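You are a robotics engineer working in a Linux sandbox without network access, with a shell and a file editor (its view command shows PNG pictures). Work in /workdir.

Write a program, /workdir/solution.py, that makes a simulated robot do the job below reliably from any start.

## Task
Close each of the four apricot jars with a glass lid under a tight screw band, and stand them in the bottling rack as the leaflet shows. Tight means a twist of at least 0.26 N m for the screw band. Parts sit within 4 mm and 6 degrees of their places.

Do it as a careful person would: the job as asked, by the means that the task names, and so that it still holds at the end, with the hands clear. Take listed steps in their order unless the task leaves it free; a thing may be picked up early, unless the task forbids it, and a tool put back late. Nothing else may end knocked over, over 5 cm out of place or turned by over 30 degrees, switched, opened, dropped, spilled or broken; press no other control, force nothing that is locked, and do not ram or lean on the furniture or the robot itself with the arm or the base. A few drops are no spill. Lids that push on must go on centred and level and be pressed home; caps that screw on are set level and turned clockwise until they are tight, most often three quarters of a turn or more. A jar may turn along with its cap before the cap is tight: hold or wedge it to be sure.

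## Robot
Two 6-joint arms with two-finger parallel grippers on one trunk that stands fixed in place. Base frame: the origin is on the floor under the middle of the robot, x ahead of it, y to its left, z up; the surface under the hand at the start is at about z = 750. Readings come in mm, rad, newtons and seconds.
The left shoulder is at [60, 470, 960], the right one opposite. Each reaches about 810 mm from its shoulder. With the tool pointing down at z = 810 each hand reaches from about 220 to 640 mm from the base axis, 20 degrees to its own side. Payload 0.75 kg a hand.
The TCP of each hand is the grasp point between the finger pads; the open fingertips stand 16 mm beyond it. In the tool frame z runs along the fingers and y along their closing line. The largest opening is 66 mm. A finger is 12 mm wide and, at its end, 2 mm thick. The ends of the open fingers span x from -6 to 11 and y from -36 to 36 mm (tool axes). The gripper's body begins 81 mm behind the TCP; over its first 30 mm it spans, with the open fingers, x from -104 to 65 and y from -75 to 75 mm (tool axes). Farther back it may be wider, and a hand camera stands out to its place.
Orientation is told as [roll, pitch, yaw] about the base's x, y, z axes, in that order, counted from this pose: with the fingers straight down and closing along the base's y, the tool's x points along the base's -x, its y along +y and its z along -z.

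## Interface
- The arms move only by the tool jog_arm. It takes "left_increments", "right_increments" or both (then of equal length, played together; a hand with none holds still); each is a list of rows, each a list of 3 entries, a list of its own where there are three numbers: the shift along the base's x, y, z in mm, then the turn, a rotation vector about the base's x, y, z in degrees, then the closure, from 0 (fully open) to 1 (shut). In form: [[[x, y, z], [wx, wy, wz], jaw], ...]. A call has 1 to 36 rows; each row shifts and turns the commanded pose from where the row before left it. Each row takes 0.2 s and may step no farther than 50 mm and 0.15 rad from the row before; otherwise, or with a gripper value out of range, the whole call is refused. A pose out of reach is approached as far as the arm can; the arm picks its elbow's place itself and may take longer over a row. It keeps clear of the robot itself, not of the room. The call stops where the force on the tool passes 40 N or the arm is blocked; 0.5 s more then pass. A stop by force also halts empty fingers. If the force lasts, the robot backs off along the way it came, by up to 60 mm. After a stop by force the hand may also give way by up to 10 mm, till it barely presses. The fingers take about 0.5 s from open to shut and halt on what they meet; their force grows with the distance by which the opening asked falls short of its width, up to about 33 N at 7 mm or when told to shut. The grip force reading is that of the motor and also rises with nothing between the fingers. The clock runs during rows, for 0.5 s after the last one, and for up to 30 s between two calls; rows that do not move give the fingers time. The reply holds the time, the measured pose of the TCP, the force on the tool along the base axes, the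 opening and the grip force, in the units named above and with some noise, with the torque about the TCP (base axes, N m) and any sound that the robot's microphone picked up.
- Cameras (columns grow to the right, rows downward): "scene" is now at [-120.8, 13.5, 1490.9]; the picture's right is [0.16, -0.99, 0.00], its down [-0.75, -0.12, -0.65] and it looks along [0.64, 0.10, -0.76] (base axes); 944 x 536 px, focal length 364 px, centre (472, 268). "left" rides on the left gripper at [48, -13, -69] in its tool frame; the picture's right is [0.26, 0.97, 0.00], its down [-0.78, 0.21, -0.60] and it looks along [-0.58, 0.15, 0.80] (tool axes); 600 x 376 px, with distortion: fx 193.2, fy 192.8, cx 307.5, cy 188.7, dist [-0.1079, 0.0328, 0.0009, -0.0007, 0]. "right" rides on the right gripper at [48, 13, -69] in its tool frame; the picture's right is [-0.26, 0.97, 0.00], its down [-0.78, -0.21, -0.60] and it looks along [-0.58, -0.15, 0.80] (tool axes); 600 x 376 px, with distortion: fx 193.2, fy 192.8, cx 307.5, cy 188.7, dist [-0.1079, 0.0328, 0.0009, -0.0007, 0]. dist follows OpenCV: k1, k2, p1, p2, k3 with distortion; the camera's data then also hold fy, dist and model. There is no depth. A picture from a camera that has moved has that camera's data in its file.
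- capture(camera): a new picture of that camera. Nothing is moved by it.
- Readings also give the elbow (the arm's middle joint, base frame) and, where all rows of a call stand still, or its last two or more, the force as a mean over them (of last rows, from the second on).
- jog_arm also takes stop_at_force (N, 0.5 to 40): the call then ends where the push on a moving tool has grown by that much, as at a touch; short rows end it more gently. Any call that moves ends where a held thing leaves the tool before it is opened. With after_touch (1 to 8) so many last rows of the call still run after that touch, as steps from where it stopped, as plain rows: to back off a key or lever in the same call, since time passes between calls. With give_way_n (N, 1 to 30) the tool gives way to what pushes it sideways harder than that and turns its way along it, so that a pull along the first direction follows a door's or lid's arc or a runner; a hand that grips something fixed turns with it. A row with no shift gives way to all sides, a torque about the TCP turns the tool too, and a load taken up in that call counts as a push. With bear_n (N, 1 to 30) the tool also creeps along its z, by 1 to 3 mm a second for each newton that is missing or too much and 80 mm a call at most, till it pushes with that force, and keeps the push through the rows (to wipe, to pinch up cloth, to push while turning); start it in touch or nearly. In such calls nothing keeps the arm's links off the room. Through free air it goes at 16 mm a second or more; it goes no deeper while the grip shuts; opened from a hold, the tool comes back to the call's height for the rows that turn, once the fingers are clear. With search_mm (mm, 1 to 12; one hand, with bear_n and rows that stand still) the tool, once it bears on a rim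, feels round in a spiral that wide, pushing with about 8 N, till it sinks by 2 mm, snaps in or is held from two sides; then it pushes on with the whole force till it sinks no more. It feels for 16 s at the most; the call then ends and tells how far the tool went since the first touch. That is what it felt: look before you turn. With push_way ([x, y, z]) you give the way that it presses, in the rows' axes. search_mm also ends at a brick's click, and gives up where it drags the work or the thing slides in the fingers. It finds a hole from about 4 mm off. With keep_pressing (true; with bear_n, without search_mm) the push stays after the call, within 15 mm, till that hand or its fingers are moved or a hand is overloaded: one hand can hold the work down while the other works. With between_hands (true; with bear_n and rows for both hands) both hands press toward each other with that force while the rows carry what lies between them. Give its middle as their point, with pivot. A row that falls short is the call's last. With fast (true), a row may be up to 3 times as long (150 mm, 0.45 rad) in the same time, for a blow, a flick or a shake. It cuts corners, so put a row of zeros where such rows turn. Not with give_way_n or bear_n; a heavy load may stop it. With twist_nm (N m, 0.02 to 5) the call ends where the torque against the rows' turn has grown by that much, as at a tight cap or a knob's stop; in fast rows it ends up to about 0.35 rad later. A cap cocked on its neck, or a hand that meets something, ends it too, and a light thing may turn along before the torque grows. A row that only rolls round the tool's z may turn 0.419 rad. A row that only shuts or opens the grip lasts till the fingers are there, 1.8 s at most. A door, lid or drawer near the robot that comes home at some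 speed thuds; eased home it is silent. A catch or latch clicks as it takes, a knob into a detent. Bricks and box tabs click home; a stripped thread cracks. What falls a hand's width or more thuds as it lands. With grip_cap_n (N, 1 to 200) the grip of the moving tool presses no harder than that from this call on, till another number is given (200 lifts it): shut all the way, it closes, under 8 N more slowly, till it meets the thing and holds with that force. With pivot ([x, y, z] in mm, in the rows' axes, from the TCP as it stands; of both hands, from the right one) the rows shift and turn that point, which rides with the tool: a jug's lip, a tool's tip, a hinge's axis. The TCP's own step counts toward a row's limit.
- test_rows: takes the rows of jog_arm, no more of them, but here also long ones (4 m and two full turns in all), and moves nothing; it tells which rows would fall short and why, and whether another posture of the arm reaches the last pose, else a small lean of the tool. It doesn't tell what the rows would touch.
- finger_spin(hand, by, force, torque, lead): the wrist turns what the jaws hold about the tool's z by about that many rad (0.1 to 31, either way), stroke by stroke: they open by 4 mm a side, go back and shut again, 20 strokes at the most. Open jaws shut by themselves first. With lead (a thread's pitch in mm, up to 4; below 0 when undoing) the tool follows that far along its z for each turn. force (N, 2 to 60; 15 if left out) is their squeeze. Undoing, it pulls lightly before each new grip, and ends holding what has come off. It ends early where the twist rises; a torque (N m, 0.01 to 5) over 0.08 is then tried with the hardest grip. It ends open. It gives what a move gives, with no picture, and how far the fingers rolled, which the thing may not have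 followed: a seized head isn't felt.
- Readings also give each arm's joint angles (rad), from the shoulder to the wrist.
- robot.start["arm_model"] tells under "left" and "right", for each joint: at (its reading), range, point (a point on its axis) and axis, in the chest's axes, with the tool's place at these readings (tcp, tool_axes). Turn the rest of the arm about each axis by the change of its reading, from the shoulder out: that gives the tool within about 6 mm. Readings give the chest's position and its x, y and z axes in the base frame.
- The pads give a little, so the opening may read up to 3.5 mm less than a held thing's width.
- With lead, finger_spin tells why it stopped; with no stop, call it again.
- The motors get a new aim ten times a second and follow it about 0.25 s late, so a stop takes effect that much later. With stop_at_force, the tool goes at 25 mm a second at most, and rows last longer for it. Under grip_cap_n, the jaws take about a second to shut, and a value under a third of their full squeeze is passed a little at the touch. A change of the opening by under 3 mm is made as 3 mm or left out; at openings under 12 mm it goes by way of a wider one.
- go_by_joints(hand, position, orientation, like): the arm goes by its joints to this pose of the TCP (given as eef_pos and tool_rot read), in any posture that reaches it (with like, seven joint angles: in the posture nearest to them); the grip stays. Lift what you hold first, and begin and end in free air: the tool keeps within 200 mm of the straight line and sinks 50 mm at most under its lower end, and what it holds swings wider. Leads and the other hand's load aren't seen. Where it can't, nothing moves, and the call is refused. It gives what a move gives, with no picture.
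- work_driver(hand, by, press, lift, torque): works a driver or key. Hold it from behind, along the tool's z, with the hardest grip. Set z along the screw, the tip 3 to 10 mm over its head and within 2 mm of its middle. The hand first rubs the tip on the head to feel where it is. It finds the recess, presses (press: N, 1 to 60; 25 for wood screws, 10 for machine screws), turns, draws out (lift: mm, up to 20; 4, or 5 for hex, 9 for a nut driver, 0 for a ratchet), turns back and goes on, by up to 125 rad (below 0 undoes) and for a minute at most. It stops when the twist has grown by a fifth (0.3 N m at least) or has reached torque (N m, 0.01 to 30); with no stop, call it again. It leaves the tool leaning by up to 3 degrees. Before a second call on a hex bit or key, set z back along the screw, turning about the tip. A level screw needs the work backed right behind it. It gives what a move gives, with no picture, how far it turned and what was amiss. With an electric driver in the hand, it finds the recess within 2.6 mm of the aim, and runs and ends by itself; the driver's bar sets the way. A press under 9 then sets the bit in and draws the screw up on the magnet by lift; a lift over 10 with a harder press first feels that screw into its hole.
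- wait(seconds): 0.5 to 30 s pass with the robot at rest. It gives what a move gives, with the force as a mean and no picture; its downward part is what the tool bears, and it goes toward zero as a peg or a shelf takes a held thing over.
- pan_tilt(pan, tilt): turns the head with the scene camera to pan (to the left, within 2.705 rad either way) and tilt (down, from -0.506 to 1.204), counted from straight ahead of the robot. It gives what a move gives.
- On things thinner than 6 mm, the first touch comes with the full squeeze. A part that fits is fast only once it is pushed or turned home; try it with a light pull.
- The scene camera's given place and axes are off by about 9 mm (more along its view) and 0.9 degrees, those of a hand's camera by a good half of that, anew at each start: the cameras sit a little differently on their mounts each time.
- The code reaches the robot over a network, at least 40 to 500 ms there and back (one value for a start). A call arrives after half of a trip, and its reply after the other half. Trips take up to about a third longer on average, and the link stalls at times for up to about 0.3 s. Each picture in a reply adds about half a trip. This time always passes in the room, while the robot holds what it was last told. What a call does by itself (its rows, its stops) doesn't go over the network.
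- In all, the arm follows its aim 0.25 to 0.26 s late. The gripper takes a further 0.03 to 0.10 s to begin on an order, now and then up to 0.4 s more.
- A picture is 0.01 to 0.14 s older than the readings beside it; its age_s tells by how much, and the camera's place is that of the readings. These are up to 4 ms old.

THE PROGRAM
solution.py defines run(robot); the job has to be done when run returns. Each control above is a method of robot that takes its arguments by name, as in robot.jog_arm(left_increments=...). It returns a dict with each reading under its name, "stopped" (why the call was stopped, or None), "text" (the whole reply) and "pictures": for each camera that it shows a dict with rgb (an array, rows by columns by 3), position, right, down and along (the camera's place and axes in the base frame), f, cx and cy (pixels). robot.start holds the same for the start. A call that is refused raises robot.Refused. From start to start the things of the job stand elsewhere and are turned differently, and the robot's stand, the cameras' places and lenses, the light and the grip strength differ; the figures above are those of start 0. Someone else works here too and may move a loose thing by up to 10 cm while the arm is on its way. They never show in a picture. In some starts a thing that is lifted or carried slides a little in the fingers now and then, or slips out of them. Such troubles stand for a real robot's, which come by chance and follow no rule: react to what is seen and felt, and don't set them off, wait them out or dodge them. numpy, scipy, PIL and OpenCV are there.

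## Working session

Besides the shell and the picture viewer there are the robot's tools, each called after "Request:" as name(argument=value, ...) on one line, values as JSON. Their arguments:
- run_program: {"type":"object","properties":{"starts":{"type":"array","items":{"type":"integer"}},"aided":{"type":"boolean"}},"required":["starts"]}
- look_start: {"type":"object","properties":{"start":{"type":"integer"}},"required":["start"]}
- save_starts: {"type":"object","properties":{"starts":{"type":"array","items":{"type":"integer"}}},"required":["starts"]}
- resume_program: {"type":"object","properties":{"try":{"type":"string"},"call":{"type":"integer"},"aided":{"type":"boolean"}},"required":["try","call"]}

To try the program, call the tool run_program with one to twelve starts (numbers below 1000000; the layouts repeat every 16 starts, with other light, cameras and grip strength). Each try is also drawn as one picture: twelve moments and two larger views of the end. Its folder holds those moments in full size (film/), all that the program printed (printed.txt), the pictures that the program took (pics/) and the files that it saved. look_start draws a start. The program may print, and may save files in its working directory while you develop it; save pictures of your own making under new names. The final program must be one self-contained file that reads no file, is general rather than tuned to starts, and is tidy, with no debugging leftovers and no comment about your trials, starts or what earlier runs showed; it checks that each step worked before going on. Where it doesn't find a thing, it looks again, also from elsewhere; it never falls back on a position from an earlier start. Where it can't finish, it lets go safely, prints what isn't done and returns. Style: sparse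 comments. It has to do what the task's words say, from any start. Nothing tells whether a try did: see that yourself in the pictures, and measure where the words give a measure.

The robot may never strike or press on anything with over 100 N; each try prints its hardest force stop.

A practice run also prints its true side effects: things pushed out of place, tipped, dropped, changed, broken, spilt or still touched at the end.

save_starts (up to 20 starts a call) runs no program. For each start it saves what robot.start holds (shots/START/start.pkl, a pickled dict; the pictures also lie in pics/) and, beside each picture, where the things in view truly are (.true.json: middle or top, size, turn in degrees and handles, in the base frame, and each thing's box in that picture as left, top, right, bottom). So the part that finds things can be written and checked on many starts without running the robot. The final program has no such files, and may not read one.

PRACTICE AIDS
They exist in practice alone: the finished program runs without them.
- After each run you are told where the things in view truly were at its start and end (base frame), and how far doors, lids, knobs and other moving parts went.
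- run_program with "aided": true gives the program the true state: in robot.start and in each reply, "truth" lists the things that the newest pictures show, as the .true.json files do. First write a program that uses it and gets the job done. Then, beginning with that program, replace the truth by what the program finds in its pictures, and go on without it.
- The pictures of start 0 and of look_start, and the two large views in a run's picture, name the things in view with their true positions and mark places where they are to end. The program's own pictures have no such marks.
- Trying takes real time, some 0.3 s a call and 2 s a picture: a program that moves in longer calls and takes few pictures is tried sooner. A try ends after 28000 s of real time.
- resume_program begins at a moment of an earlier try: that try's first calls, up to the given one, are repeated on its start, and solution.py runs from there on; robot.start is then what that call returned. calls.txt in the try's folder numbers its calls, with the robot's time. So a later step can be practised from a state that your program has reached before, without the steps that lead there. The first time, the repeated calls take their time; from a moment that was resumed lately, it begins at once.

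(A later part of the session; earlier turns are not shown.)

```bash
cd /workdir; ls; wc -l src/*.py; cat build.sh res.sh last.sh; cat src/arm.py
```

```text
base.py
build.sh
fv.py
geo.py
kin.py
last.sh
lay.py
lib.py
mf.py
mont.py
old
ortho.py
p5.py
p6.py
p7.py
p8.py
p9.py
pics
pnp.py
res.sh
rs.py
runs
shots
solution.py
src
start0
t.py
tab.py
tcal.py
tf.py
tfar.py
tj.py
tk.py
tp.py
tplan.py
tq.py
ts.py
tt.py
v.py
  238 src/arm.py
  103 src/calib.py
   85 src/dev.py
  453 src/job.py
  276 src/parts.py
  220 src/plan.py
  185 src/vision.py
 1560 total
#!/bin/bash
# usage: build.sh [final | dev [extra files]]
cd /workdir
cat src/arm.py src/vision.py src/calib.py src/parts.py src/plan.py src/job.py > solution.py
if [ "$1" != final ]; then shift; cat src/dev.py "$@" >> solution.py; fi
python3 -c "import ast;ast.parse(open('solution.py').read())"
#!/bin/bash
# usage: res.sh RUN LINE [extra]  -> builds a dev solution that resumes from that checkpoint; prints the call number
cd /workdir
echo "STATE = $(sed -n ${2}p runs/$1/states.txt)" > /tmp/state.py
./build.sh dev /tmp/state.py $3
python3 -c "exec(open('/tmp/state.py').read()); print('call',STATE['n'])"
#!/bin/bash
# usage: last.sh [from-line]
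d=$(ls -d /workdir/runs/*/ | tail -1); echo $d; tail -n +${1:-1} ${d}log.txt | cut -c1-${2:-220}
import time

import cv2
import numpy as np
from scipy.spatial import cKDTree
from scipy.spatial.transform import Rotation

UP = np.array([0.0, 0.0, 1.0])
TOOL_DOWN = np.diag([-1.0, 1.0, -1.0])
JOINTS = [0, 1, 3, 4, 5, 6]
FINGER_OUTLINE = np.array([(9, 4, 18), (9, -1, 18), (-8, -1, 18), (-8, 4, 18), (20, 20, -25), (-22, -1, -35)], float)


def turn(vector):
    return cv2.Rodrigues(np.asarray(vector, float))[0]


def turn_of(matrix):
    return Rotation.from_matrix(matrix).as_rotvec()


def unit(v):
    return v / (np.linalg.norm(v, axis=-1, keepdims=True) + 1e-12)


def cross(a, b):
    return a[..., [1, 2, 0]] * b[..., [2, 0, 1]] - a[..., [2, 0, 1]] * b[..., [1, 2, 0]]


class Chain:
    """Kinematics of one arm."""

    def __init__(self, model, chest):
        self.at = np.array(model["at"])[JOINTS]
        self.low, self.high = np.array(model["range"])[JOINTS].T
        self.points = np.array(model["point"])[JOINTS] + chest
        self.axes = unit(np.array(model["axis"])[JOINTS])
        self.tcp = np.array(model["tcp"]) + chest
        self.tool = Rotation.from_matrix(np.array(model["tool_axes"]).T).as_matrix()
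        self.shoulder = self.points[1]

    def frames(self, q):
        R, t = np.eye(3), np.zeros(3)
        points, axes = np.empty((6, 3)), np.empty((6, 3))
        for i, point in enumerate(self.points):
            points[i], axes[i] = R @ point + t, R @ self.axes[i]
            R = R @ turn(self.axes[i] * (q[i] - self.at[i]))
            t = points[i] - R @ point
        return R @ self.tcp + t, R @ self.tool, points, axes

    def pose(self, q):
        return self.frames(q)[:2]

    def solve(self, p, R, q):
        for _ in range(40):
            p1, R1, points, axes = self.frames(q)
            miss = np.r_[p - p1, 200 * turn_of(R @ R1.T)]
            if np.abs(miss).max() < 0.02:
                break
            J = np.vstack([cross(axes, p1 - points).T, 200 * axes.T])
            step = np.linalg.solve(J.T @ J + 4 * np.eye(6), J.T @ miss)
            q = np.clip(q + step * min(1, 0.3 / np.abs(step).max()), self.low + 0.01, self.high - 0.01)
        return q, np.abs(miss).max() < 0.5

    def weight(self, q, load=0.0):
        """Rough gravity torque on each joint, N m, with a load in kg."""
        p, R, points, axes = self.frames(q)
        moment = np.zeros((6, 3))
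        for last, mass, middle in ((1, 0.8, (points[1] + points[2]) / 2), (2, 1.0, (points[2] + points[4]) / 2),
                                   (4, 0.9, (points[4] + p) / 2 - 20 * R[:, 2]), (4, load, p)):
            moment[:last + 1] += mass * cross(middle - points[:last + 1], -UP)
        return 0.00981 * (moment * axes).sum(1)


class Arm:
    """One arm, steered by the true pose of its tool against the friction of its joints."""

    def __init__(self, robot, side):
        self.robot, self.side = robot, side
        self.sign = 1 if side == "left" else -1
        self.chain = Chain(robot.start["arm_model"][side], np.array(robot.start["chest position"]))
        self.trim = np.zeros(12)
        self.white = np.array([5, 0.04, 0.12])
        self.jaw = self.load = 0.0
        self.lag = np.zeros(3)
        self.read(robot.start)
        self.aim = self.q + self.lead(self.q, 0)
        view = View(robot.start["pictures"][side])
        self.mount = (view.p - self.p) @ self.R, self.R.T @ view.R

    def read(self, reply):
        self.reply = reply
        p = np.array(reply[self.side + "_eef_pos"], float)
        R = Rotation.from_euler("xyz", reply[self.side + "_tool_rot"]).as_matrix() @ TOOL_DOWN
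        self.q = self.chain.solve(p, R, np.array(reply[self.side + "_joint angles"])[JOINTS])[0]
        self.width = reply[self.side + "_grip_width"]
        self.p, self.R = self.pose(self.q)

    def pose(self, q):
        return self.chain.pose(q + self.trim[:6] / LEVER)

    def camera(self, q):
        """The true pose of the hand's camera at these joint readings, and its twist for each trim."""
        p, R, points, axes = self.chain.frames(q + self.trim[:6] / LEVER)
        place, axes_in_tool = twisted(*self.mount, self.trim[6:])
        eye = p + R @ place
        joints = np.vstack([cross(axes, eye - points).T / LEVER, axes.T])
        return eye, R @ axes_in_tool, np.hstack([joints, np.kron(np.eye(2), R)])

    def view_of(self, picture):
        view = View(picture)
        R = view.R @ self.mount[1].T
        view.arm, view.q = self, self.chain.solve(view.p - R @ self.mount[0], R, self.q)[0]
        view.balance(self.white)
        self.locate(view)
        return view

    def locate(self, view):
        """Gives a view its camera's true pose and masks the fingers in it."""
        view.p, view.R, _ = self.camera(view.q)
        view.clear[:] = 1
        p, R = self.pose(view.q)
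        for side in (-1, 1):
            corners = view.pixels((FINGER_OUTLINE + [0, self.width / 2, 0]) * [1, side, 1] @ R.T + p)
            rays = corners[[0, 2]] + 900 * unit(corners[4:] - corners[[0, 2]])
            cv2.fillConvexPoly(view.clear, cv2.convexHull(np.int32(np.vstack([corners[:4], rays]))), 0)

    def look(self):
        time.sleep(0.25)
        view = self.view_of(self.robot.capture(camera=self.side)["pictures"][self.side])
        self.q = view.q
        self.p, self.R = self.pose(self.q)
        return view

    def solve(self, p, R, seed):
        offset = self.trim[:6] / LEVER
        q, found = self.chain.solve(p, R, seed + offset)
        return q - offset, found and q[2] > 0.25

    def posture(self, p, R):
        """Joint readings for a pose with the forearm rolled as little as may be, or None."""
        away, ahead = p - self.chain.shoulder, R[:, 2] - R[:, 0]
        heading = np.arctan2(away[1], away[0])
        spin = (np.arctan2(ahead[1], ahead[0]) - heading + np.pi) % (2 * np.pi) - np.pi
        for bend in (1.0, -0.7):
            q, found = self.solve(p, R, np.array([-self.sign * heading, 0.5, 1.2, 0, bend, self.sign * 0.92 * spin]))
            if found and abs(q[3]) < 1.4:
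                return q
        return None

    def lead(self, q, way):
        """How far the aim has to lead each joint, against gravity and friction, to move it one way (+1, -1 or 0)."""
        weight = self.chain.weight(q, self.load)
        friction = np.array([1.8, 10.5 + 1.15 * abs(weight[1]), 6.2, 1, 2.2, 1.2])
        return (way * friction - weight * [0, 3.0, 1.7, 0, 5.5, 0]) / 1000

    def facing(self, p, tilt=0.0, spin=0.0):
        """Tool axes at p: fingers leaning away from the shoulder by tilt, turned about the vertical by spin."""
        away = np.asarray(p)[:2] - self.chain.shoulder[:2]
        heading = np.arctan2(away[1], away[0]) + np.radians(spin)
        return turn(UP * heading) @ turn([0, -np.radians(tilt), 0]) @ TOOL_DOWN

    def jog(self, rows, **options):
        self.read(self.robot.jog_arm(**{self.side + "_increments": rows}, **options))
        if self.reply["stopped"]:
            self.aim = self.q
        return not self.reply["stopped"]

    def follow(self, path, rest=0, **options):
        """Plays joint waypoints, taking up each joint's dead band where it turns round."""
        q = self.q
        while path:
            rows, (p, R) = [], self.chain.pose(self.aim)
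            while path and len(rows) < 27:
                goal = path.pop(0)
                moving = np.abs(goal - q) > 0.0005
                self.aim = np.where(moving, goal + self.lead(goal, np.sign(goal - q)), self.aim)
                p1, R1 = self.chain.pose(self.aim)
                shift, spin = p1 - p, turn_of(R1 @ R.T)
                n = int(max(np.linalg.norm(shift) / 49, np.linalg.norm(spin) / 0.147)) + 1
                rows += [[(shift / n).tolist(), np.degrees(spin / n).tolist(), self.jaw]] * n
                q, p, R = np.where(moving, goal, q), p1, R1
            if not self.jog(rows + [[[0, 0, 0], [0, 0, 0], self.jaw]] * (0 if path else rest), **options):
                return False
        return True

    def swing(self, goal, splits=2):
        """Goes straight through joint space."""
        aim, self.lag = goal + self.lead(goal, np.sign(goal - self.q)), np.zeros(3)
        p, R = self.chain.pose(aim)
        angles = Rotation.from_matrix(R @ TOOL_DOWN).as_euler("xyz")
        try:
            self.read(self.robot.go_by_joints(hand=self.side, position=p.tolist(), orientation=angles.tolist(),
                                              like=np.insert(goal, 2, 0).tolist()))
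        except self.robot.Refused:
            return splits > 0 and self.swing((self.q + goal) / 2, splits - 1) and self.swing(goal, splits - 1)
        self.aim = self.q if self.reply["stopped"] else aim
        return not self.reply["stopped"]

    def roll(self, degrees, **options):
        """Turns a downward tool about its own axis, anticlockwise as seen from above."""
        step = np.radians(degrees) * self.sign * np.eye(6)[5]
        count = int(abs(degrees) / 8) + 1
        return self.follow([self.q + step * (i + 1) / count for i in range(count)], **options)

    def line(self, p, R, step=30.0):
        """Joint waypoints of a straight move that slows toward its end."""
        shift, spin = p - self.p, turn_of(R @ self.R.T)
        n = int(max(np.linalg.norm(shift) / step, np.linalg.norm(spin) / 0.12)) + 1
        parts = list(np.arange(1, n) / n) + ([1 - 0.35 / n, 1 - 0.08 / n] if n > 1 else []) + [1]
        q, path = self.q, []
        for s in parts:
            q, found = self.solve(self.p + s * shift, turn(s * spin) @ self.R, q)
            if not found:
                return None
            path.append(q)
        return path

    def move(self, p, R=None, step=30.0, rest=0, **options):
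        path = self.line(np.asarray(p, float), self.R if R is None else R, step)
        return bool(path) and self.follow(path, rest, **options)

    def point(self, tip):
        return self.p + self.R @ tip

    def close_in(self, target, R, way, stages, tip=(0, 0, 0)):
        """Brings a point of the tool toward a target in stages, each of which makes up for the last one's miss."""
        for back in stages:
            if not self.move(target + back * way + self.lag - R @ tip, R, 14, rest=2):
                return False
            miss = target + back * way - self.point(tip)
            self.lag = np.clip(self.lag + 0.8 * miss, -5, 5)
        return True

    def grip(self, opening, **options):
        self.jaw = float(np.clip(1 - opening / 66, 0, 1))
        self.jog([[[0, 0, 0], [0, 0, 0], self.jaw]] * 2, **options)
        return self.width
```

```bash
cd /workdir; cat src/job.py
```

```text
class Trouble(Exception):
    """A step did not work out."""


def require(condition, trouble):
    if not condition:
        raise Trouble(trouble)


STOPPED = "the arm was stopped"
STAGES = [OPEN, LIDDED, BANDED, CLOSED]


class Job:
    def __init__(self, robot):
        self.robot = robot
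        self.arms = [Arm(robot, "left"), Arm(robot, "right")]
        self.held = {arm: None for arm in self.arms}
        self.room = self.eye = self.jar = None
        self.racked = set()
        self.strength = 10.5

    def other(self, arm):
        return self.arms[1 - self.arms.index(arm)]

    def route(self, arm, p, R):
        return plan_travel(self.room, arm, p, R, self.held[arm], self.other(arm))

    def travel(self, arm, p, R):
        plan = self.route(arm, p, R)
        require(plan, "no clear way for the %s arm" % arm.side)
        rise, route, fall = plan
        require(not rise or arm.move(arm.p + rise * UP), STOPPED)
        for goal in route:
            require(arm.swing(goal), STOPPED)
        require(not fall or arm.move(p, R), STOPPED)

    def park(self, arm):
        p = arm.chain.shoulder + [250, 120 * arm.sign, 40]
        if np.linalg.norm(arm.p - p) < 40:
            return
        if self.room:
            self.travel(arm, p, arm.facing(p))
        else:
            require(arm.swing(arm.posture(p, arm.facing(p))), STOPPED)

    def scene_view(self):
        time.sleep(0.25)
        view = View(self.robot.capture(camera="scene")["pictures"]["scene"])
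        if self.eye:
            view.p, view.R = self.eye
            view.balance(board_colour(view, self.room.board))
        return view

    def find_fixtures(self):
        for pan, tilt in ((0, 0.85), (0.25, 0.75), (-0.25, 0.75), (0, 0.95)):
            self.robot.pan_tilt(pan=pan, tilt=tilt)
            view = self.scene_view()
            board, board_share = find_board(view)
            rack, rack_share = find_rack(view, board)
            if min(board_share, rack_share) > 0.45:
                self.room, self.eye = Room(board, rack), (view.p, view.R)
                self.room.span = table_span(view, board)
                return
        raise Trouble("the board and the rack were not found")

    def calibration_views(self, arm):
        """Pictures of the board and the rack from varied postures of one arm."""
        board, rack, side = self.room.board, self.room.rack.p, arm.sign
        corner, far, near = (board.p + board.R @ [x, y * side, 0] for x, y in ((-110, 300), (100, 300), (-150, 60)))
        views = []
        for target, tilt, spin, z in ((corner, 0, 0, 925), (far, 20, 0, 915), (corner, 15, -70, 930), (rack, 25, -70, 930),
                                      (near, 0, -130, 925), (rack, 0, 0, 1010), (rack, 30, 0, 915), (rack, 25, 70, 930),
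                                      (near, 0, 135, 920), (rack, 48, 20, 915), (rack, 65, 0, 915)):
            R = arm.facing(target, tilt, spin * side)
            ray, eye = R @ [-0.28, 0.07 * side, 0.96], R @ arm.mount[0]
            p = target - eye + ray * max((z - target[2] + eye[2]) / ray[2], -330) * [1, 1, 0]
            p[2] = z
            inward = unit((arm.chain.shoulder - p) * [1, 1, 0])
            p = next((p + s * inward for s in range(0, 400, 20) if arm.posture(p + s * inward, R) is not None), None)
            if p is not None and self.route(arm, p, R):
                self.travel(arm, p, R)
                views.append(arm.look())
        self.park(arm)
        return views

    def prepare(self):
        self.room = self.eye = None
        for arm in self.arms:
            self.park(arm)
        self.find_fixtures()
        self.survey()
        fixtures = [self.room.board, self.room.rack]
        views = [view for arm in self.arms for view in self.calibration_views(arm)]
        require(np.median(calibrate(self.arms, views, fixtures)) > 0.4, "the arms could not be calibrated")
        for arm in self.arms:
            arm.read(arm.reply)
        view = self.scene_view()
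        sight(view, fixtures, 12, 1, (12, 8, 6, 4, 3, 2.5), 10)
        self.eye = view.p, view.R

    def in_rack(self):
        return [Part(CLOSED, self.room.cup(i)) for i in self.racked]

    def check_rack(self, view):
        """Follows the rack if someone has moved it."""
        mask, rack = view.clear.copy(), self.room.rack
        for jar in self.in_rack():
            jar.hide(view)
        share = settle(view, Fixture(rack_shape, rack.p, rack.R), 2, 1, (3, 2.5))
        if share < 0.35:
            view.clear = mask.copy()
            found, better = find_rack(view, self.room.board)
            if better > share + 0.1 and np.linalg.norm(found.p - rack.p) > 6:
                self.room.rack = found
        view.clear = mask

    def survey(self):
        """Finds everything anew, with both arms out of the way."""
        for arm in self.arms:
            self.park(arm)
        room, view = self.room, self.scene_view()
        grid = plan_grid([room.board.p[0] - 40, room.board.p[1]], 320, 640, 4, BOARD)
        keep_to_table(view, room.board, room.span)
        room.cloth = find_cloth(view, grid)
        self.check_rack(view)
        room.parts = self.in_rack()
        for jar in room.parts:
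            jar.hide(view)
        if self.jar:
            here = best_fit(view, [self.jar], 6)
            if here.score < 0.6 or np.linalg.norm(here.p - self.jar.p) > 10:
                found = find_parts(view, self.jar.kind, room.board, grid, 1, 0.6) if self.jar.kind.cover else []
                self.jar = found[0] if found else None
        if self.jar:
            room.parts.append(self.jar)
            self.jar.hide(view)
        stage = STAGES.index(self.jar.kind) if self.jar else -1
        missing = {kind: 4 - len(self.racked) - (stage >= used) for kind, used in ((OPEN, 0), (BAND, 2), (LID, 1))}
        for least_score in (1.0, 0.6):
            for kind in missing:
                found = find_parts(view, kind, room.board, grid, missing[kind], least_score)
                missing[kind] -= len(found)
                room.parts += found

    def search(self, kind):
        """Goes over the table with the hands' cameras. Gives each part of a kind that is new."""
        room = self.room
        for arm in self.arms:
            for x, y, spin in ((330, 100, 0), (500, 150, 0), (450, 400, -50), (400, 450, 30), (260, 200, -70)):
                p = np.array([x, y * arm.sign, 950.0])
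                R = arm.facing(p, 10, spin * arm.sign)
                if not self.route(arm, p, R):
                    continue
                self.travel(arm, p, R)
                view = arm.look()
                keep_to_table(view, room.board, room.span)
                for part in room.parts:
                    part.hide(view)
                for part in find_parts(view, kind, room.board, plan_grid(p, 260, 260, 4, BOARD), 2, 0.9):
                    if part.p[0] < room.board.p[0] + 260:
                        yield part
            self.park(arm)

    def choose(self, kind, place, spare):
        """The next part of a kind to fetch; where the head sees none, the hands look for one."""
        part = most_urgent(self.room, self.arms, kind, place, spare)
        for found in () if part else self.search(kind):
            self.room.parts.append(found)
            if plan_grasp(self.room, self.arms, found, place, spare):
                return found
        require(part, "no %s was found within reach" % kind.name)
        return part

    def inspect(self, arm, part):
        """Looks at a resting part with a hand's camera and corrects its pose. Gives how far it was off, in mm."""
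        view = arm.look()
        if self.held[arm]:
            self.measure_hold(arm, view).hide(view)
        found = best_fit(view, [part], 7)
        if found.score < 1.2:
            grid = plan_grid(part.p, 111, 111, 3, self.room.level_at(part.p))
            mask = view.clear.copy()
            for neighbour in self.room.parts:
                if neighbour is not part and neighbour.kind.tone == part.kind.tone:
                    neighbour.hide(view)
            found = max([found] + find_parts(view, part.kind, self.room.board, grid, 1, 0.6), key=lambda guess: guess.score)
            view.clear = mask
        found = best_fit(view, [found], 2)
        require(found.score > 0.7, "the %s is not where it was" % part.kind.name)
        change = np.linalg.norm(found.p - part.p) + 30 * np.linalg.norm(found.axis - part.axis)
        part.p, part.axis, part.score = found.p, found.axis, found.score
        return change

    def measure_hold(self, arm, view):
        """Finds how the held part sits in the fingers, where it may slide and pivot. Gives it in the base frame."""
        part = self.held[arm].carried_to(arm.p, arm.R)
        require(arm.width > part.kind.widths[0], "the %s slipped out" % part.kind.name)

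        def fit(guess, slide, degrees, blur, doubt):
            about_pads = np.kron(np.eye(2), arm.R.T) @ carried(guess.kind.contact * guess.axis)
            play = np.array([slide, 0.5, slide, 0.3, np.radians(degrees) * LEVER, 0.3])
            found = guess.fitted(view, about_pads.T @ np.diag(play ** -2) @ about_pads, blur)
            found.score -= doubt
            return found

        guesses = [fit(part, 0.25, 0.1, 2, 0), fit(part, 3, 0.1, 6, 0.06)]
        guesses += [fit(part.pivoted(arm.R[:, 1], angle), 2, 6, 4, 0.12) for angle in np.radians(np.arange(-30, 31, 10))]
        found = max(guesses, key=lambda guess: guess.score)
        if found.score > 0.7:
            self.held[arm], part = in_frame(found, arm.p, arm.R), found
        return part

    def pick(self, part, place, spare=()):
        """Takes a part so that it can be stood at a place. Gives the arm that holds it."""
        room, kind = self.room, part.kind
        for _ in range(4):
            grasp = plan_grasp(room, self.arms, part, place, spare)
            require(grasp, "the %s is out of reach" % kind.name)
            arm, planned = grasp.arm, Part(kind, part.p, part.axis)
            self.park(self.other(arm))
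            if abs(arm.width - kind.opening) > 2:
                arm.grip(kind.opening)
            self.travel(arm, grasp.p + 55 * grasp.way, grasp.R)
            if self.inspect(arm, part) > 9:
                continue
            R = turn(cross(planned.axis, part.axis)) @ grasp.R
            offset = R @ grasp.R.T @ (grasp.p - planned.p)
            require(arm.move(part.p + offset + 24 * grasp.way, R, within=1.2), STOPPED)
            if self.inspect(arm, part) < 5:
                break
            arm.move(arm.p + 30 * grasp.way)
        else:
            raise Trouble("the %s keeps moving" % kind.name)
        goal = part.p + offset
        arm.move(goal + 6 * grasp.way, R, step=12)
        arm.move(goal, R, within=1.0, tries=3)
        require(np.linalg.norm(arm.p - goal) < 5, "the fingers did not get round the %s" % kind.name)
        require(kind.widths[0] < arm.grip(0) < kind.widths[1], "the fingers missed the %s" % kind.name)
        self.held[arm] = in_frame(part, arm.p, arm.R)
        self.held[arm].p[1] = 0
        room.parts.remove(part)
        self.lift(arm, part)
        self.measure_hold(arm, arm.look())
        return arm

    def lift(self, arm, part):
        """The shoulder can't raise a jar at full stretch, so that is drawn nearer on its way up."""
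        start, shift = arm.p, 0
        needed = 48 * (abs(arm.chain.weight(arm.q)[1]) - self.strength) * (part.kind in STAGES)
        inward = unit((arm.chain.shoulder - part.p) * [1, 1, 0])
        for share, angle in [(s, a) for s in (0.4, 0.6, 0.8, 1) for a in np.radians([55, -55, 40, -40, 20, -20, 0])]:
            way = turn(UP * angle) @ inward * share * needed / np.cos(angle)
            if needed > 0 and self.room.thing_gap(part.p - 30 * UP + np.outer([0.5, 0.75, 1], way), 29, ()).min() > 8:
                shift = way
        require(arm.move(start + shift + 35 * UP, step=12 if needed > 0 else 30), STOPPED)
        if arm.p[2] < start[2] + 12:
            self.strength -= 0.4
            raise Trouble("the %s could not be lifted" % part.kind.name)

    def held_at(self, arm, place):
        """The tool pose nearest to the present one at which the held part stands upright at a place."""
        R = axes_along(arm.R @ self.held[arm].axis).T @ arm.R
        return place - R @ self.held[arm].p, R

    def carry(self, arm, place, spare=()):
        """Brings the held part near a place, to where the hand's camera sees past it onto that place."""
        held = self.held[arm]
        placing = plan_placing(self.room, arm, held, place, spare)
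        require(placing, "the %s can't be set down there" % held.kind.name)
        views = [(placing.p + height * UP, placing.R) for height in (50, 40)]
        if held.kind in (LID, BAND):
            lean = np.arccos(-placing.R[2, 2])
            axes = [placing.R @ turn([0, -max(np.radians(tilt) - lean, 0), 0]) for tilt in (20, 30, 10, 40)]
            views = [(place - R @ [38, 0, 68], R) for R in axes]
        for p, R in views:
            if self.route(arm, p, R):
                return self.travel(arm, p, R)
        raise Trouble("no clear way for the %s" % held.kind.name)

    def lower(self, arm, place, above, press):
        """Brings the held part in line a little above a place, then straight down. Gives how high it stayed."""
        require(arm.move(*self.held_at(arm, place + above * UP), within=0.6), STOPPED)
        arm.move(*self.held_at(arm, place - press * UP), step=8)
        require(arm.width > self.held[arm].kind.widths[0], "the %s slipped out" % self.held[arm].kind.name)
        return self.held[arm].carried_to(arm.p, arm.R).p[2] - place[2]

    def let_go(self, arm):
        part = self.held[arm]
        arm.grip(min(66, part.kind.opening + 6) if part else 66)
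        self.held[arm] = None
        arm.move(arm.p + 42 * ways_out(arm.R[None])[0])

    def fetch_jar(self):
        room = self.room
        station = choose_station(room, self.arms, self.jar or Part(OPEN, UP))
        require(station is not None, "there is no free place to work")
        jar = self.jar or self.choose(OPEN, station, [])
        arm = self.pick(jar, station)
        self.carry(arm, station)
        self.measure_hold(arm, arm.look())
        self.lower(arm, station, 12, 1.5)
        self.let_go(arm)
        self.jar = Part(jar.kind, station)
        room.parts.append(self.jar)
        self.inspect(arm, self.jar)

    def put_on(self, kind, result):
        """Sets a lid or a band on the jar."""
        jar = self.jar
        arm = self.pick(self.choose(kind, jar.p + 46 * UP, [jar]), jar.p + 46 * UP, [jar])
        for _ in range(3):
            self.carry(arm, jar.p + 46 * UP, [jar])
            if self.inspect(arm, jar) < 15:
                break
        require(arm.move(*self.held_at(arm, jar.p + 82 * UP)), STOPPED)
        self.lower(arm, jar.p + 46 * UP, 12 if kind is LID else 20, 0)
        self.let_go(arm)
        jar.kind = result
        self.check_cover(arm)

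    def check_cover(self, arm):
        view, cover = arm.look(), self.jar.cover()
        return max((cover.fitted(view, freedom(5, 3, 6), blur) for blur in (3, 8)), key=lambda guess: guess.score)

    def tighten(self):
        room, jar = self.room, self.jar
        hold = plan_screwing(room, self.arms, jar.p, [jar])
        holder, turner = hold.arm, self.other(hold.arm)
        offset = hold.p - jar.p
        holder.grip(66)
        self.travel(holder, hold.p + 55 * hold.way + 12 * UP, hold.R)
        require(self.inspect(holder, jar) < 15, "the jar was moved")
        require(holder.move(jar.p + offset + 28 * hold.way, hold.R, within=0.8), STOPPED)
        require(holder.move(jar.p + offset, hold.R, step=12, within=1), STOPPED)
        require(holder.grip(0) > 52, "the fingers missed the jar")
        toward = (jar.p - turner.chain.shoulder)[:2]
        clear = np.degrees(np.arctan2(*-hold.way[1::-1]) - np.arctan2(*toward[::-1]))
        first = np.clip((clear + 180) % 360 - 180, -100, 100) + 60
        R = turner.facing(jar.p, 0, first)
        turner.read(holder.reply)
        turner.grip(66)
        self.travel(turner, jar.p + 100 * UP, R)
        self.inspect(turner, jar)
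        turner.move(jar.p + 80 * UP, R, within=0.8)
        turned = 0
        while turned < 900:
            turner.move(jar.p + max(52, 57 - turned / 90) * UP, R, step=12, within=1)
            require(turner.grip(0) > 52, "the fingers missed the band")
            turner.move(turner.p - 4 * UP)
            start = turner.q[5]
            tight = not turner.roll(-120, twist_nm=0.3)
            turned += np.degrees(abs(turner.q[5] - start))
            turner.move(turner.p + 2 * UP)
            turner.grip(66)
            if tight:
                break
            turner.roll(np.degrees(abs(turner.q[5] - start)))
        turner.move(turner.p + 45 * UP)
        jar.kind = CLOSED
        self.check_cover(turner)
        holder.read(turner.reply)
        holder.grip(66)
        holder.move(holder.p + 50 * hold.way)
        self.park(turner)

    def rack_jar(self):
        room, jar = self.room, self.jar
        cup = min(set(range(4)) - self.racked)
        arm = self.pick(jar, room.cup(cup))
        self.carry(arm, room.cup(cup))
        view = arm.look()
        self.measure_hold(arm, view).hide(view)
        for other in self.in_rack():
            other.hide(view)
        settle(view, room.rack, 3, 1, (8, 6, 4, 3, 2.5))
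        require(self.lower(arm, room.cup(cup), 36, 1) < 8, "the jar did not go into its cup")
        self.let_go(arm)
        jar.p = room.cup(cup)
        room.parts.append(jar)
        self.check_cover(arm)
        self.racked.add(cup)
        self.jar = None

    def step(self):
        self.survey()
        jar = self.jar
        if jar and jar.kind is CLOSED:
            self.rack_jar()
        elif not jar or jar.tilt > 5 or not plan_screwing(self.room, self.arms, jar.p, [jar]):
            self.fetch_jar()
        elif jar.kind is OPEN:
            self.put_on(LID, LIDDED)
        elif jar.kind is LIDDED:
            self.put_on(BAND, BANDED)
        else:
            self.tighten()

    def put_down(self, arm):
        """Stands the held part on a free place, or failing that lowers it where it is."""
        part = self.held[arm].carried_to(arm.p, arm.R)
        if part.p[2] - part.kind.half > self.room.level_at(part.p) + 8:
            try:
                place = choose_rest(self.room, arm, self.held[arm])
                require(place is not None, "there is no free place")
                self.carry(arm, place)
                self.lower(arm, place, 12, 1)
            except Trouble:
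                arm.move([*arm.p[:2], BOARD + 16], stop_at_force=12)
        if self.jar and self.held[arm].kind is self.jar.kind:
            self.jar = Part(self.jar.kind, self.held[arm].carried_to(arm.p, arm.R).p)
            self.jar.p[2] = self.room.level_at(self.jar.p) + self.jar.kind.half

    def hands_off(self):
        """Lets go of everything safely and clears the table."""
        for arm in sorted(self.arms, key=lambda arm: -arm.p[2]):
            arm.read(self.robot.wait(seconds=0.5))
            if self.held[arm] and arm.width > self.held[arm].kind.widths[0]:
                self.put_down(arm)
            if self.held[arm] or arm.p[2] < 900:
                self.let_go(arm)
        for arm in self.arms:
            for _ in range(3):
                try:
                    self.park(arm)
                    break
                except Trouble:
                    inward = unit((arm.chain.shoulder - arm.p) * [1, 1, 0])
                    any(arm.move(arm.p + 40 * UP + back * inward) for back in (10, 40))

    def work(self):
        ready, troubles, in_a_row = False, [], 0
        while len(self.racked) < 4 and len(troubles) < 16 and in_a_row < 5:
            try:
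                if not ready:
                    self.prepare()
                    ready = True
                self.room.whim = 0.25 * in_a_row
                self.step()
                in_a_row = 0
            except (Trouble, self.robot.Refused) as trouble:
                troubles.append(trouble)
                in_a_row += 1
                self.hands_off()
        self.hands_off()
        if len(self.racked) < 4:
            print("Not done: %d of the 4 jars are not closed and in the rack, because %s." % (4 - len(self.racked), troubles[-1]))


def run(robot):
    Job(robot).work()
```

```bash
cd /workdir; cat src/plan.py
```

```text
FINGER_BALLS = [(13.5, 1, 3.5, 2.5), (8, 2, 3.5, 3.5), (0, 4, 3.5, 5), (-11, 7, 4, 7), (-26, 11, 5, 11), (-45, 17, 6, 17),
                (-68, 14, 6, 20)]
BODY_BALLS = [(x, y, -96, 22) for x in (-18, 18) for y in (-58, -28, 0, 28, 58)] + [
    (50, -10, -82, 21), (50, 10, -82, 21), (52, 0, -105, 20), (-80, 0, -113, 32), (0, 0, -140, 44), (0, 0, -195, 44)]
WRIST, REACH = 199.7, 596


def hand_balls(opening, held=None):
    """Balls (x, y, z, radius) in the tool's frame that enclose a hand and what it holds."""
    balls = BODY_BALLS + [(a * x, b * (opening / 2 + y), z, r) for z, y, x, r in FINGER_BALLS for a in (-1, 1) for b in (-1, 1)]
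    if held:
        (radius, low), (_, high) = held.bounds()
        rings = np.vstack([circle(radius, h, 10)[:, 0] for h in np.linspace(low, high, 3)])
        balls = balls + [(*point, 1) for point in rings @ held.R.T + held.p]
    return np.array(balls, float)


def box_gap(points, middle, R, half):
    beyond = np.abs((points - middle) @ R) - half
    return np.linalg.norm(np.maximum(beyond, 0), axis=-1) + np.minimum(beyond.max(-1), 0)


class Room:
    """What the hands have to keep clear of."""

    def __init__(self, board, rack):
        self.board, self.rack = board, rack
        self.parts, self.cloth, self.span = [], np.zeros((0, 3)), (-900, 900)
        self.whim = 0.0

    def ground_gap(self, points):
        board = box_gap(points, self.board.p - 6 * UP, self.board.R, [150, 370, 6])
        own_stand = box_gap(points, np.array([0, 0, 633]), LEVEL, [195, 600, 203])
        return np.minimum(np.minimum(board, own_stand), points[..., 2] - TABLE)

    def thing_gap(self, points, radii, spare):
        gap = np.minimum(box_gap(points, self.rack.p, self.rack.R, [84, 84, 33]),
                         box_gap(points, self.rack.p, self.rack.R, [40, 96, 45]))
        low, high = points.reshape(-1, 3).min(0) - 110, points.reshape(-1, 3).max(0) + 110
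        for part in self.parts:
            if part not in spare and (low < part.p).all() and (part.p < high).all():
                offset = points - part.p
                along = offset @ part.axis
                across = np.sqrt(np.maximum((offset ** 2).sum(-1) - along ** 2, 0)) - part.kind.radius
                along = np.maximum(along - part.kind.top, -along - part.kind.half)
                gap = np.minimum(gap, np.hypot(np.maximum(across, 0), np.maximum(along, 0)) + np.minimum(np.maximum(across, along), 0))
        if not len(self.cloth):
            return gap - radii
        soft = cKDTree(self.cloth).query(points, distance_upper_bound=90)[0] - 8 - radii
        return np.minimum(gap - radii, np.maximum(soft, 4 + 0.1 * soft))

    def gaps(self, p, R, balls, spare=()):
        """For poses of a hand: its distances from the ground and from things."""
        points = p[:, None] + balls[:, :3] @ R.transpose(0, 2, 1)
        return (self.ground_gap(points) - balls[:, 3]).min(1), self.thing_gap(points, balls[:, 3], spare).min(1)

    def cup(self, i):
        return self.rack.p + self.rack.R @ [*CUPS[i], 46]

    def level_at(self, p):
        return BOARD if over_board(self.board, p)[0] > 0 else TABLE


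class Pose:
    """A planned pose of a tool, and the way by which it is approached and left."""

    def __init__(self, arm, p, R, way, cost):
        self.arm, self.p, self.R, self.way, self.cost = arm, p, R, way, cost


def ways_out(R):
    """Directions between straight up and straight back in which the fingers slide off what they straddle."""
    way = UP - R[:, :, 2]
    return unit(way - R[:, :, 1] * (way * R[:, :, 1]).sum(1, keepdims=True))


def best_pose(room, arm, p, R, way, cost, opening, spare, back=50):
    """The best of many tool poses that is clear and within reach, or None."""
    away = p - arm.chain.shoulder
    ahead, radial = unit((R[:, :, 2] - R[:, :, 0]) * [1, 1, 0]), unit(away * [1, 1, 0])
    stretch = np.maximum(*(np.linalg.norm(away + s * way - WRIST * R[:, :, 2], axis=1) for s in (0, back)))
    cost = (cost + 0.3 * (1 - (ahead * radial).sum(1)) + 1.5 * np.abs(cross(radial, R[:, :, 2])[:, 2])
            + ramp(stretch, 570, REACH) * 0.4 + room.whim * CHANCE.random(len(p)))
    kept = np.flatnonzero((stretch < REACH) & (R[:, 2, 2] < 0.05) & (cost < 9))
    if not len(kept):
        return None
    p, R, way, cost, balls = p[kept], R[kept], way[kept], cost[kept], hand_balls(opening)
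    ground, things = np.min([room.gaps(p + s * way, R, balls, spare) for s in (0, back / 2, back)], 0)
    cost = cost + 2.5 * ramp(things, 22, 2) ** 2 + 2 * ramp(things, 4, 2)
    best = None
    for i in np.argsort(cost):
        if best and best.cost <= cost[i]:
            break
        q = arm.posture(p[i], R[i]) if ground[i] > 1 and things[i] > 2 else None
        if q is not None:
            out, found = arm.solve(p[i] + back * way[i], R[i], q)
            travel = np.minimum(q - arm.chain.low, arm.chain.high - q).min()
            if found and np.abs(out - q).max() < 0.7 and travel > 0.04:
                best = cheapest([best, Pose(arm, p[i], R[i], way[i], cost[i] + 3 * ramp(travel, 0.1, 0.04))])
    return best


def grip_poses(part, spin, pitch):
    """Tool poses that take a part, the fingers closing square to its axis and leaning from it by pitch."""
    kind = part.kind
    R = part.R @ Rotation.from_euler("ZY", np.c_[spin, -pitch]).as_matrix() @ TOOL_DOWN
    depth = np.clip(16 - (kind.contact - kind.lowest - 6 * np.abs(np.sin(pitch))) / np.cos(pitch), 2, 14)
    return part.p + kind.contact * part.axis - depth[:, None] * R[:, :, 2], R


def in_frame(part, p, R):
    return part.carried_to(-p @ R, R.T)


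def plan_placing(room, arm, held, place, spare):
    """The best tool pose at which a part, given in the tool's frame, stands upright at a place, or None."""
    R = Rotation.from_euler("Z", np.arange(0, 360, 6)[:, None], degrees=True).as_matrix() @ held.R.T
    return best_pose(room, arm, place - R @ held.p, R, np.tile(UP, (len(R), 1)), 0, held.kind.opening, spare)


def plan_grasp(room, arms, part, place, spare):
    """The best grasp after which a part can be stood upright at a place, or None."""
    pitches, plans = np.radians(np.arange(-88, 89, 8) if part.tilt > 55 else np.arange(-40, 73, 8)), []
    for arm in arms:
        if np.linalg.norm(part.p - arm.chain.shoulder) > REACH + WRIST + 20:
            continue
        costs = 0.4 * pitches ** 2 + 0.2 * np.abs(pitches)
        for i, (p, R) in enumerate(zip(*grip_poses(part, 0 * pitches, pitches))):
            placing = plan_placing(room, arm, in_frame(part, p, R), place, [part, *spare])
            costs[i] += placing.cost if placing else np.inf
        spin, which = (a.ravel() for a in np.meshgrid(np.radians(np.arange(0, 360, 10)), np.arange(len(pitches))))
        p, R = grip_poses(part, spin, pitches[which])
        lean = np.arccos(np.clip(-R[:, 2, 2], -1, 1))
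        cost = costs[which] + lean ** 2 + 0.4 * lean
        plans.append(best_pose(room, arm, p, R, ways_out(R), cost, part.kind.opening, [part, *spare]))
    return cheapest(plans)


def cheapest(plans):
    return min(filter(None, plans), key=lambda plan: plan.cost, default=None)


def plan_screwing(room, arms, jar, spare):
    """A pose in which one hand holds a jar from the side while the other turns its band from above, or None."""
    R = Rotation.from_euler("ZY", [(yaw, -77) for yaw in range(0, 360, 6)], degrees=True).as_matrix() @ TOOL_DOWN
    return cheapest(best_pose(room, holder, jar + 11 * UP - 6 * R[:, :, 2], R, -R[:, :, 2], 0, 66, spare)
                    for holder, turner in (arms, arms[::-1])
                    if np.linalg.norm(jar + (52 + WRIST) * UP - turner.chain.shoulder) < REACH - 25)


def free_places(room, kind, near, spare):
    """Level places with room around them for a part, the best first, each with a cost."""
    places = []
    for p in plan_grid([360, 0], 80, 400, 20, 0).reshape(-1, 3):
        p[2] = room.level_at(p) + kind.half
        free = room.thing_gap(np.array([p - (kind.half - 12) * UP]), 0, spare)[0]
        if abs(over_board(room.board, p)[0]) > 40 and free > 45:
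            places.append((np.hypot(p[0] - near[0], (p[1] - near[1]) / 2) / 80 + 2 * ramp(free, 90, 45), p))
    return sorted(places, key=lambda place: place[0])


def choose_station(room, arms, jar):
    """A place for a jar where both hands can work on it."""
    best = np.inf, None
    for cost, p in free_places(room, OPEN, [320, 0], [jar]):
        hold = plan_screwing(room, arms, p, [jar]) if cost < best[0] and abs(p[1]) < 170 else None
        if hold and cost + hold.cost < best[0]:
            best = cost + hold.cost, p
    return best[1]


def choose_rest(room, arm, held):
    """A place out of the way where a hand can set down what it holds."""
    places = free_places(room, held.kind, [340, 200 * arm.sign], [])[:25]
    return next((p for _, p in places if plan_placing(room, arm, held, p, [])), None)


def most_urgent(room, arms, kind, place, spare):
    """The part of a kind to fetch next: one that is easy now and would be hard behind a full rack."""
    later = Room(room.board, room.rack)
    later.cloth, later.parts = room.cloth, [Part(CLOSED, room.cup(i)) for i in range(4)]
    choices = []
    for part in room.parts:
        now = part.kind is kind and plan_grasp(room, arms, part, place, spare)
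        if now:
            then = plan_grasp(later, arms, part, place, spare)
            choices.append((1.1 * now.cost - (then.cost if then else 9) + 2 * ramp(part.score, 1.0, 0.6), part))
    return min(choices, key=lambda choice: choice[0], default=(0, None))[1]


def plan_travel(room, arm, p, R, held, other):
    """Joint waypoints of a clear way to a pose: up, across through joint space, and down. None if there is none."""
    balls, goal = hand_balls(arm.width, held), arm.posture(p, R)
    if goal is None:
        return None
    other_balls = np.array(BODY_BALLS, float)
    in_the_way = other.p + other_balls[:, :3] @ other.R.T

    def least_gap(path):
        places, axes = zip(*map(arm.pose, path))
        places, axes = np.array(places), np.array(axes)
        points = places[:, None] + balls[:, :3] @ axes.transpose(0, 2, 1)
        apart = np.linalg.norm(points[:, :, None] - in_the_way, axis=-1) - balls[:, 3:] - other_balls[:, 3]
        return min(np.min(room.gaps(places, axes, balls)), apart.min())

    needed = min(18, least_gap([arm.q, goal]) - 1)
    lifts = (0, 35, 70, 110, 160)
    starts = [arm.solve(arm.p + lift * UP, arm.R, arm.q) for lift in lifts]
    ends = [arm.solve(p + lift * UP, R, goal) for lift in lifts]
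    choices = sorted((lifts[i] + lifts[j] + 500 * arch, i, j, arch) for i in range(5) for j in range(5)
                     for arch in (0, 0.15, 0.35) if starts[i][1] and ends[j][1])
    for _, i, j, arch in choices:
        first, last = starts[i][0], ends[j][0]
        route = [first] + [(first + last) / 2 - [0, arch, 0, 0, 0, 0]] * (arch > 0) + [last]
        between = np.vstack([np.linspace(a, b, int(np.abs(b - a).max() / 0.05) + 3)[1:-1] for a, b in zip(route, route[1:])])
        if least_gap(between) >= needed:
            return lifts[i], route[1:], lifts[j]
    return None
```

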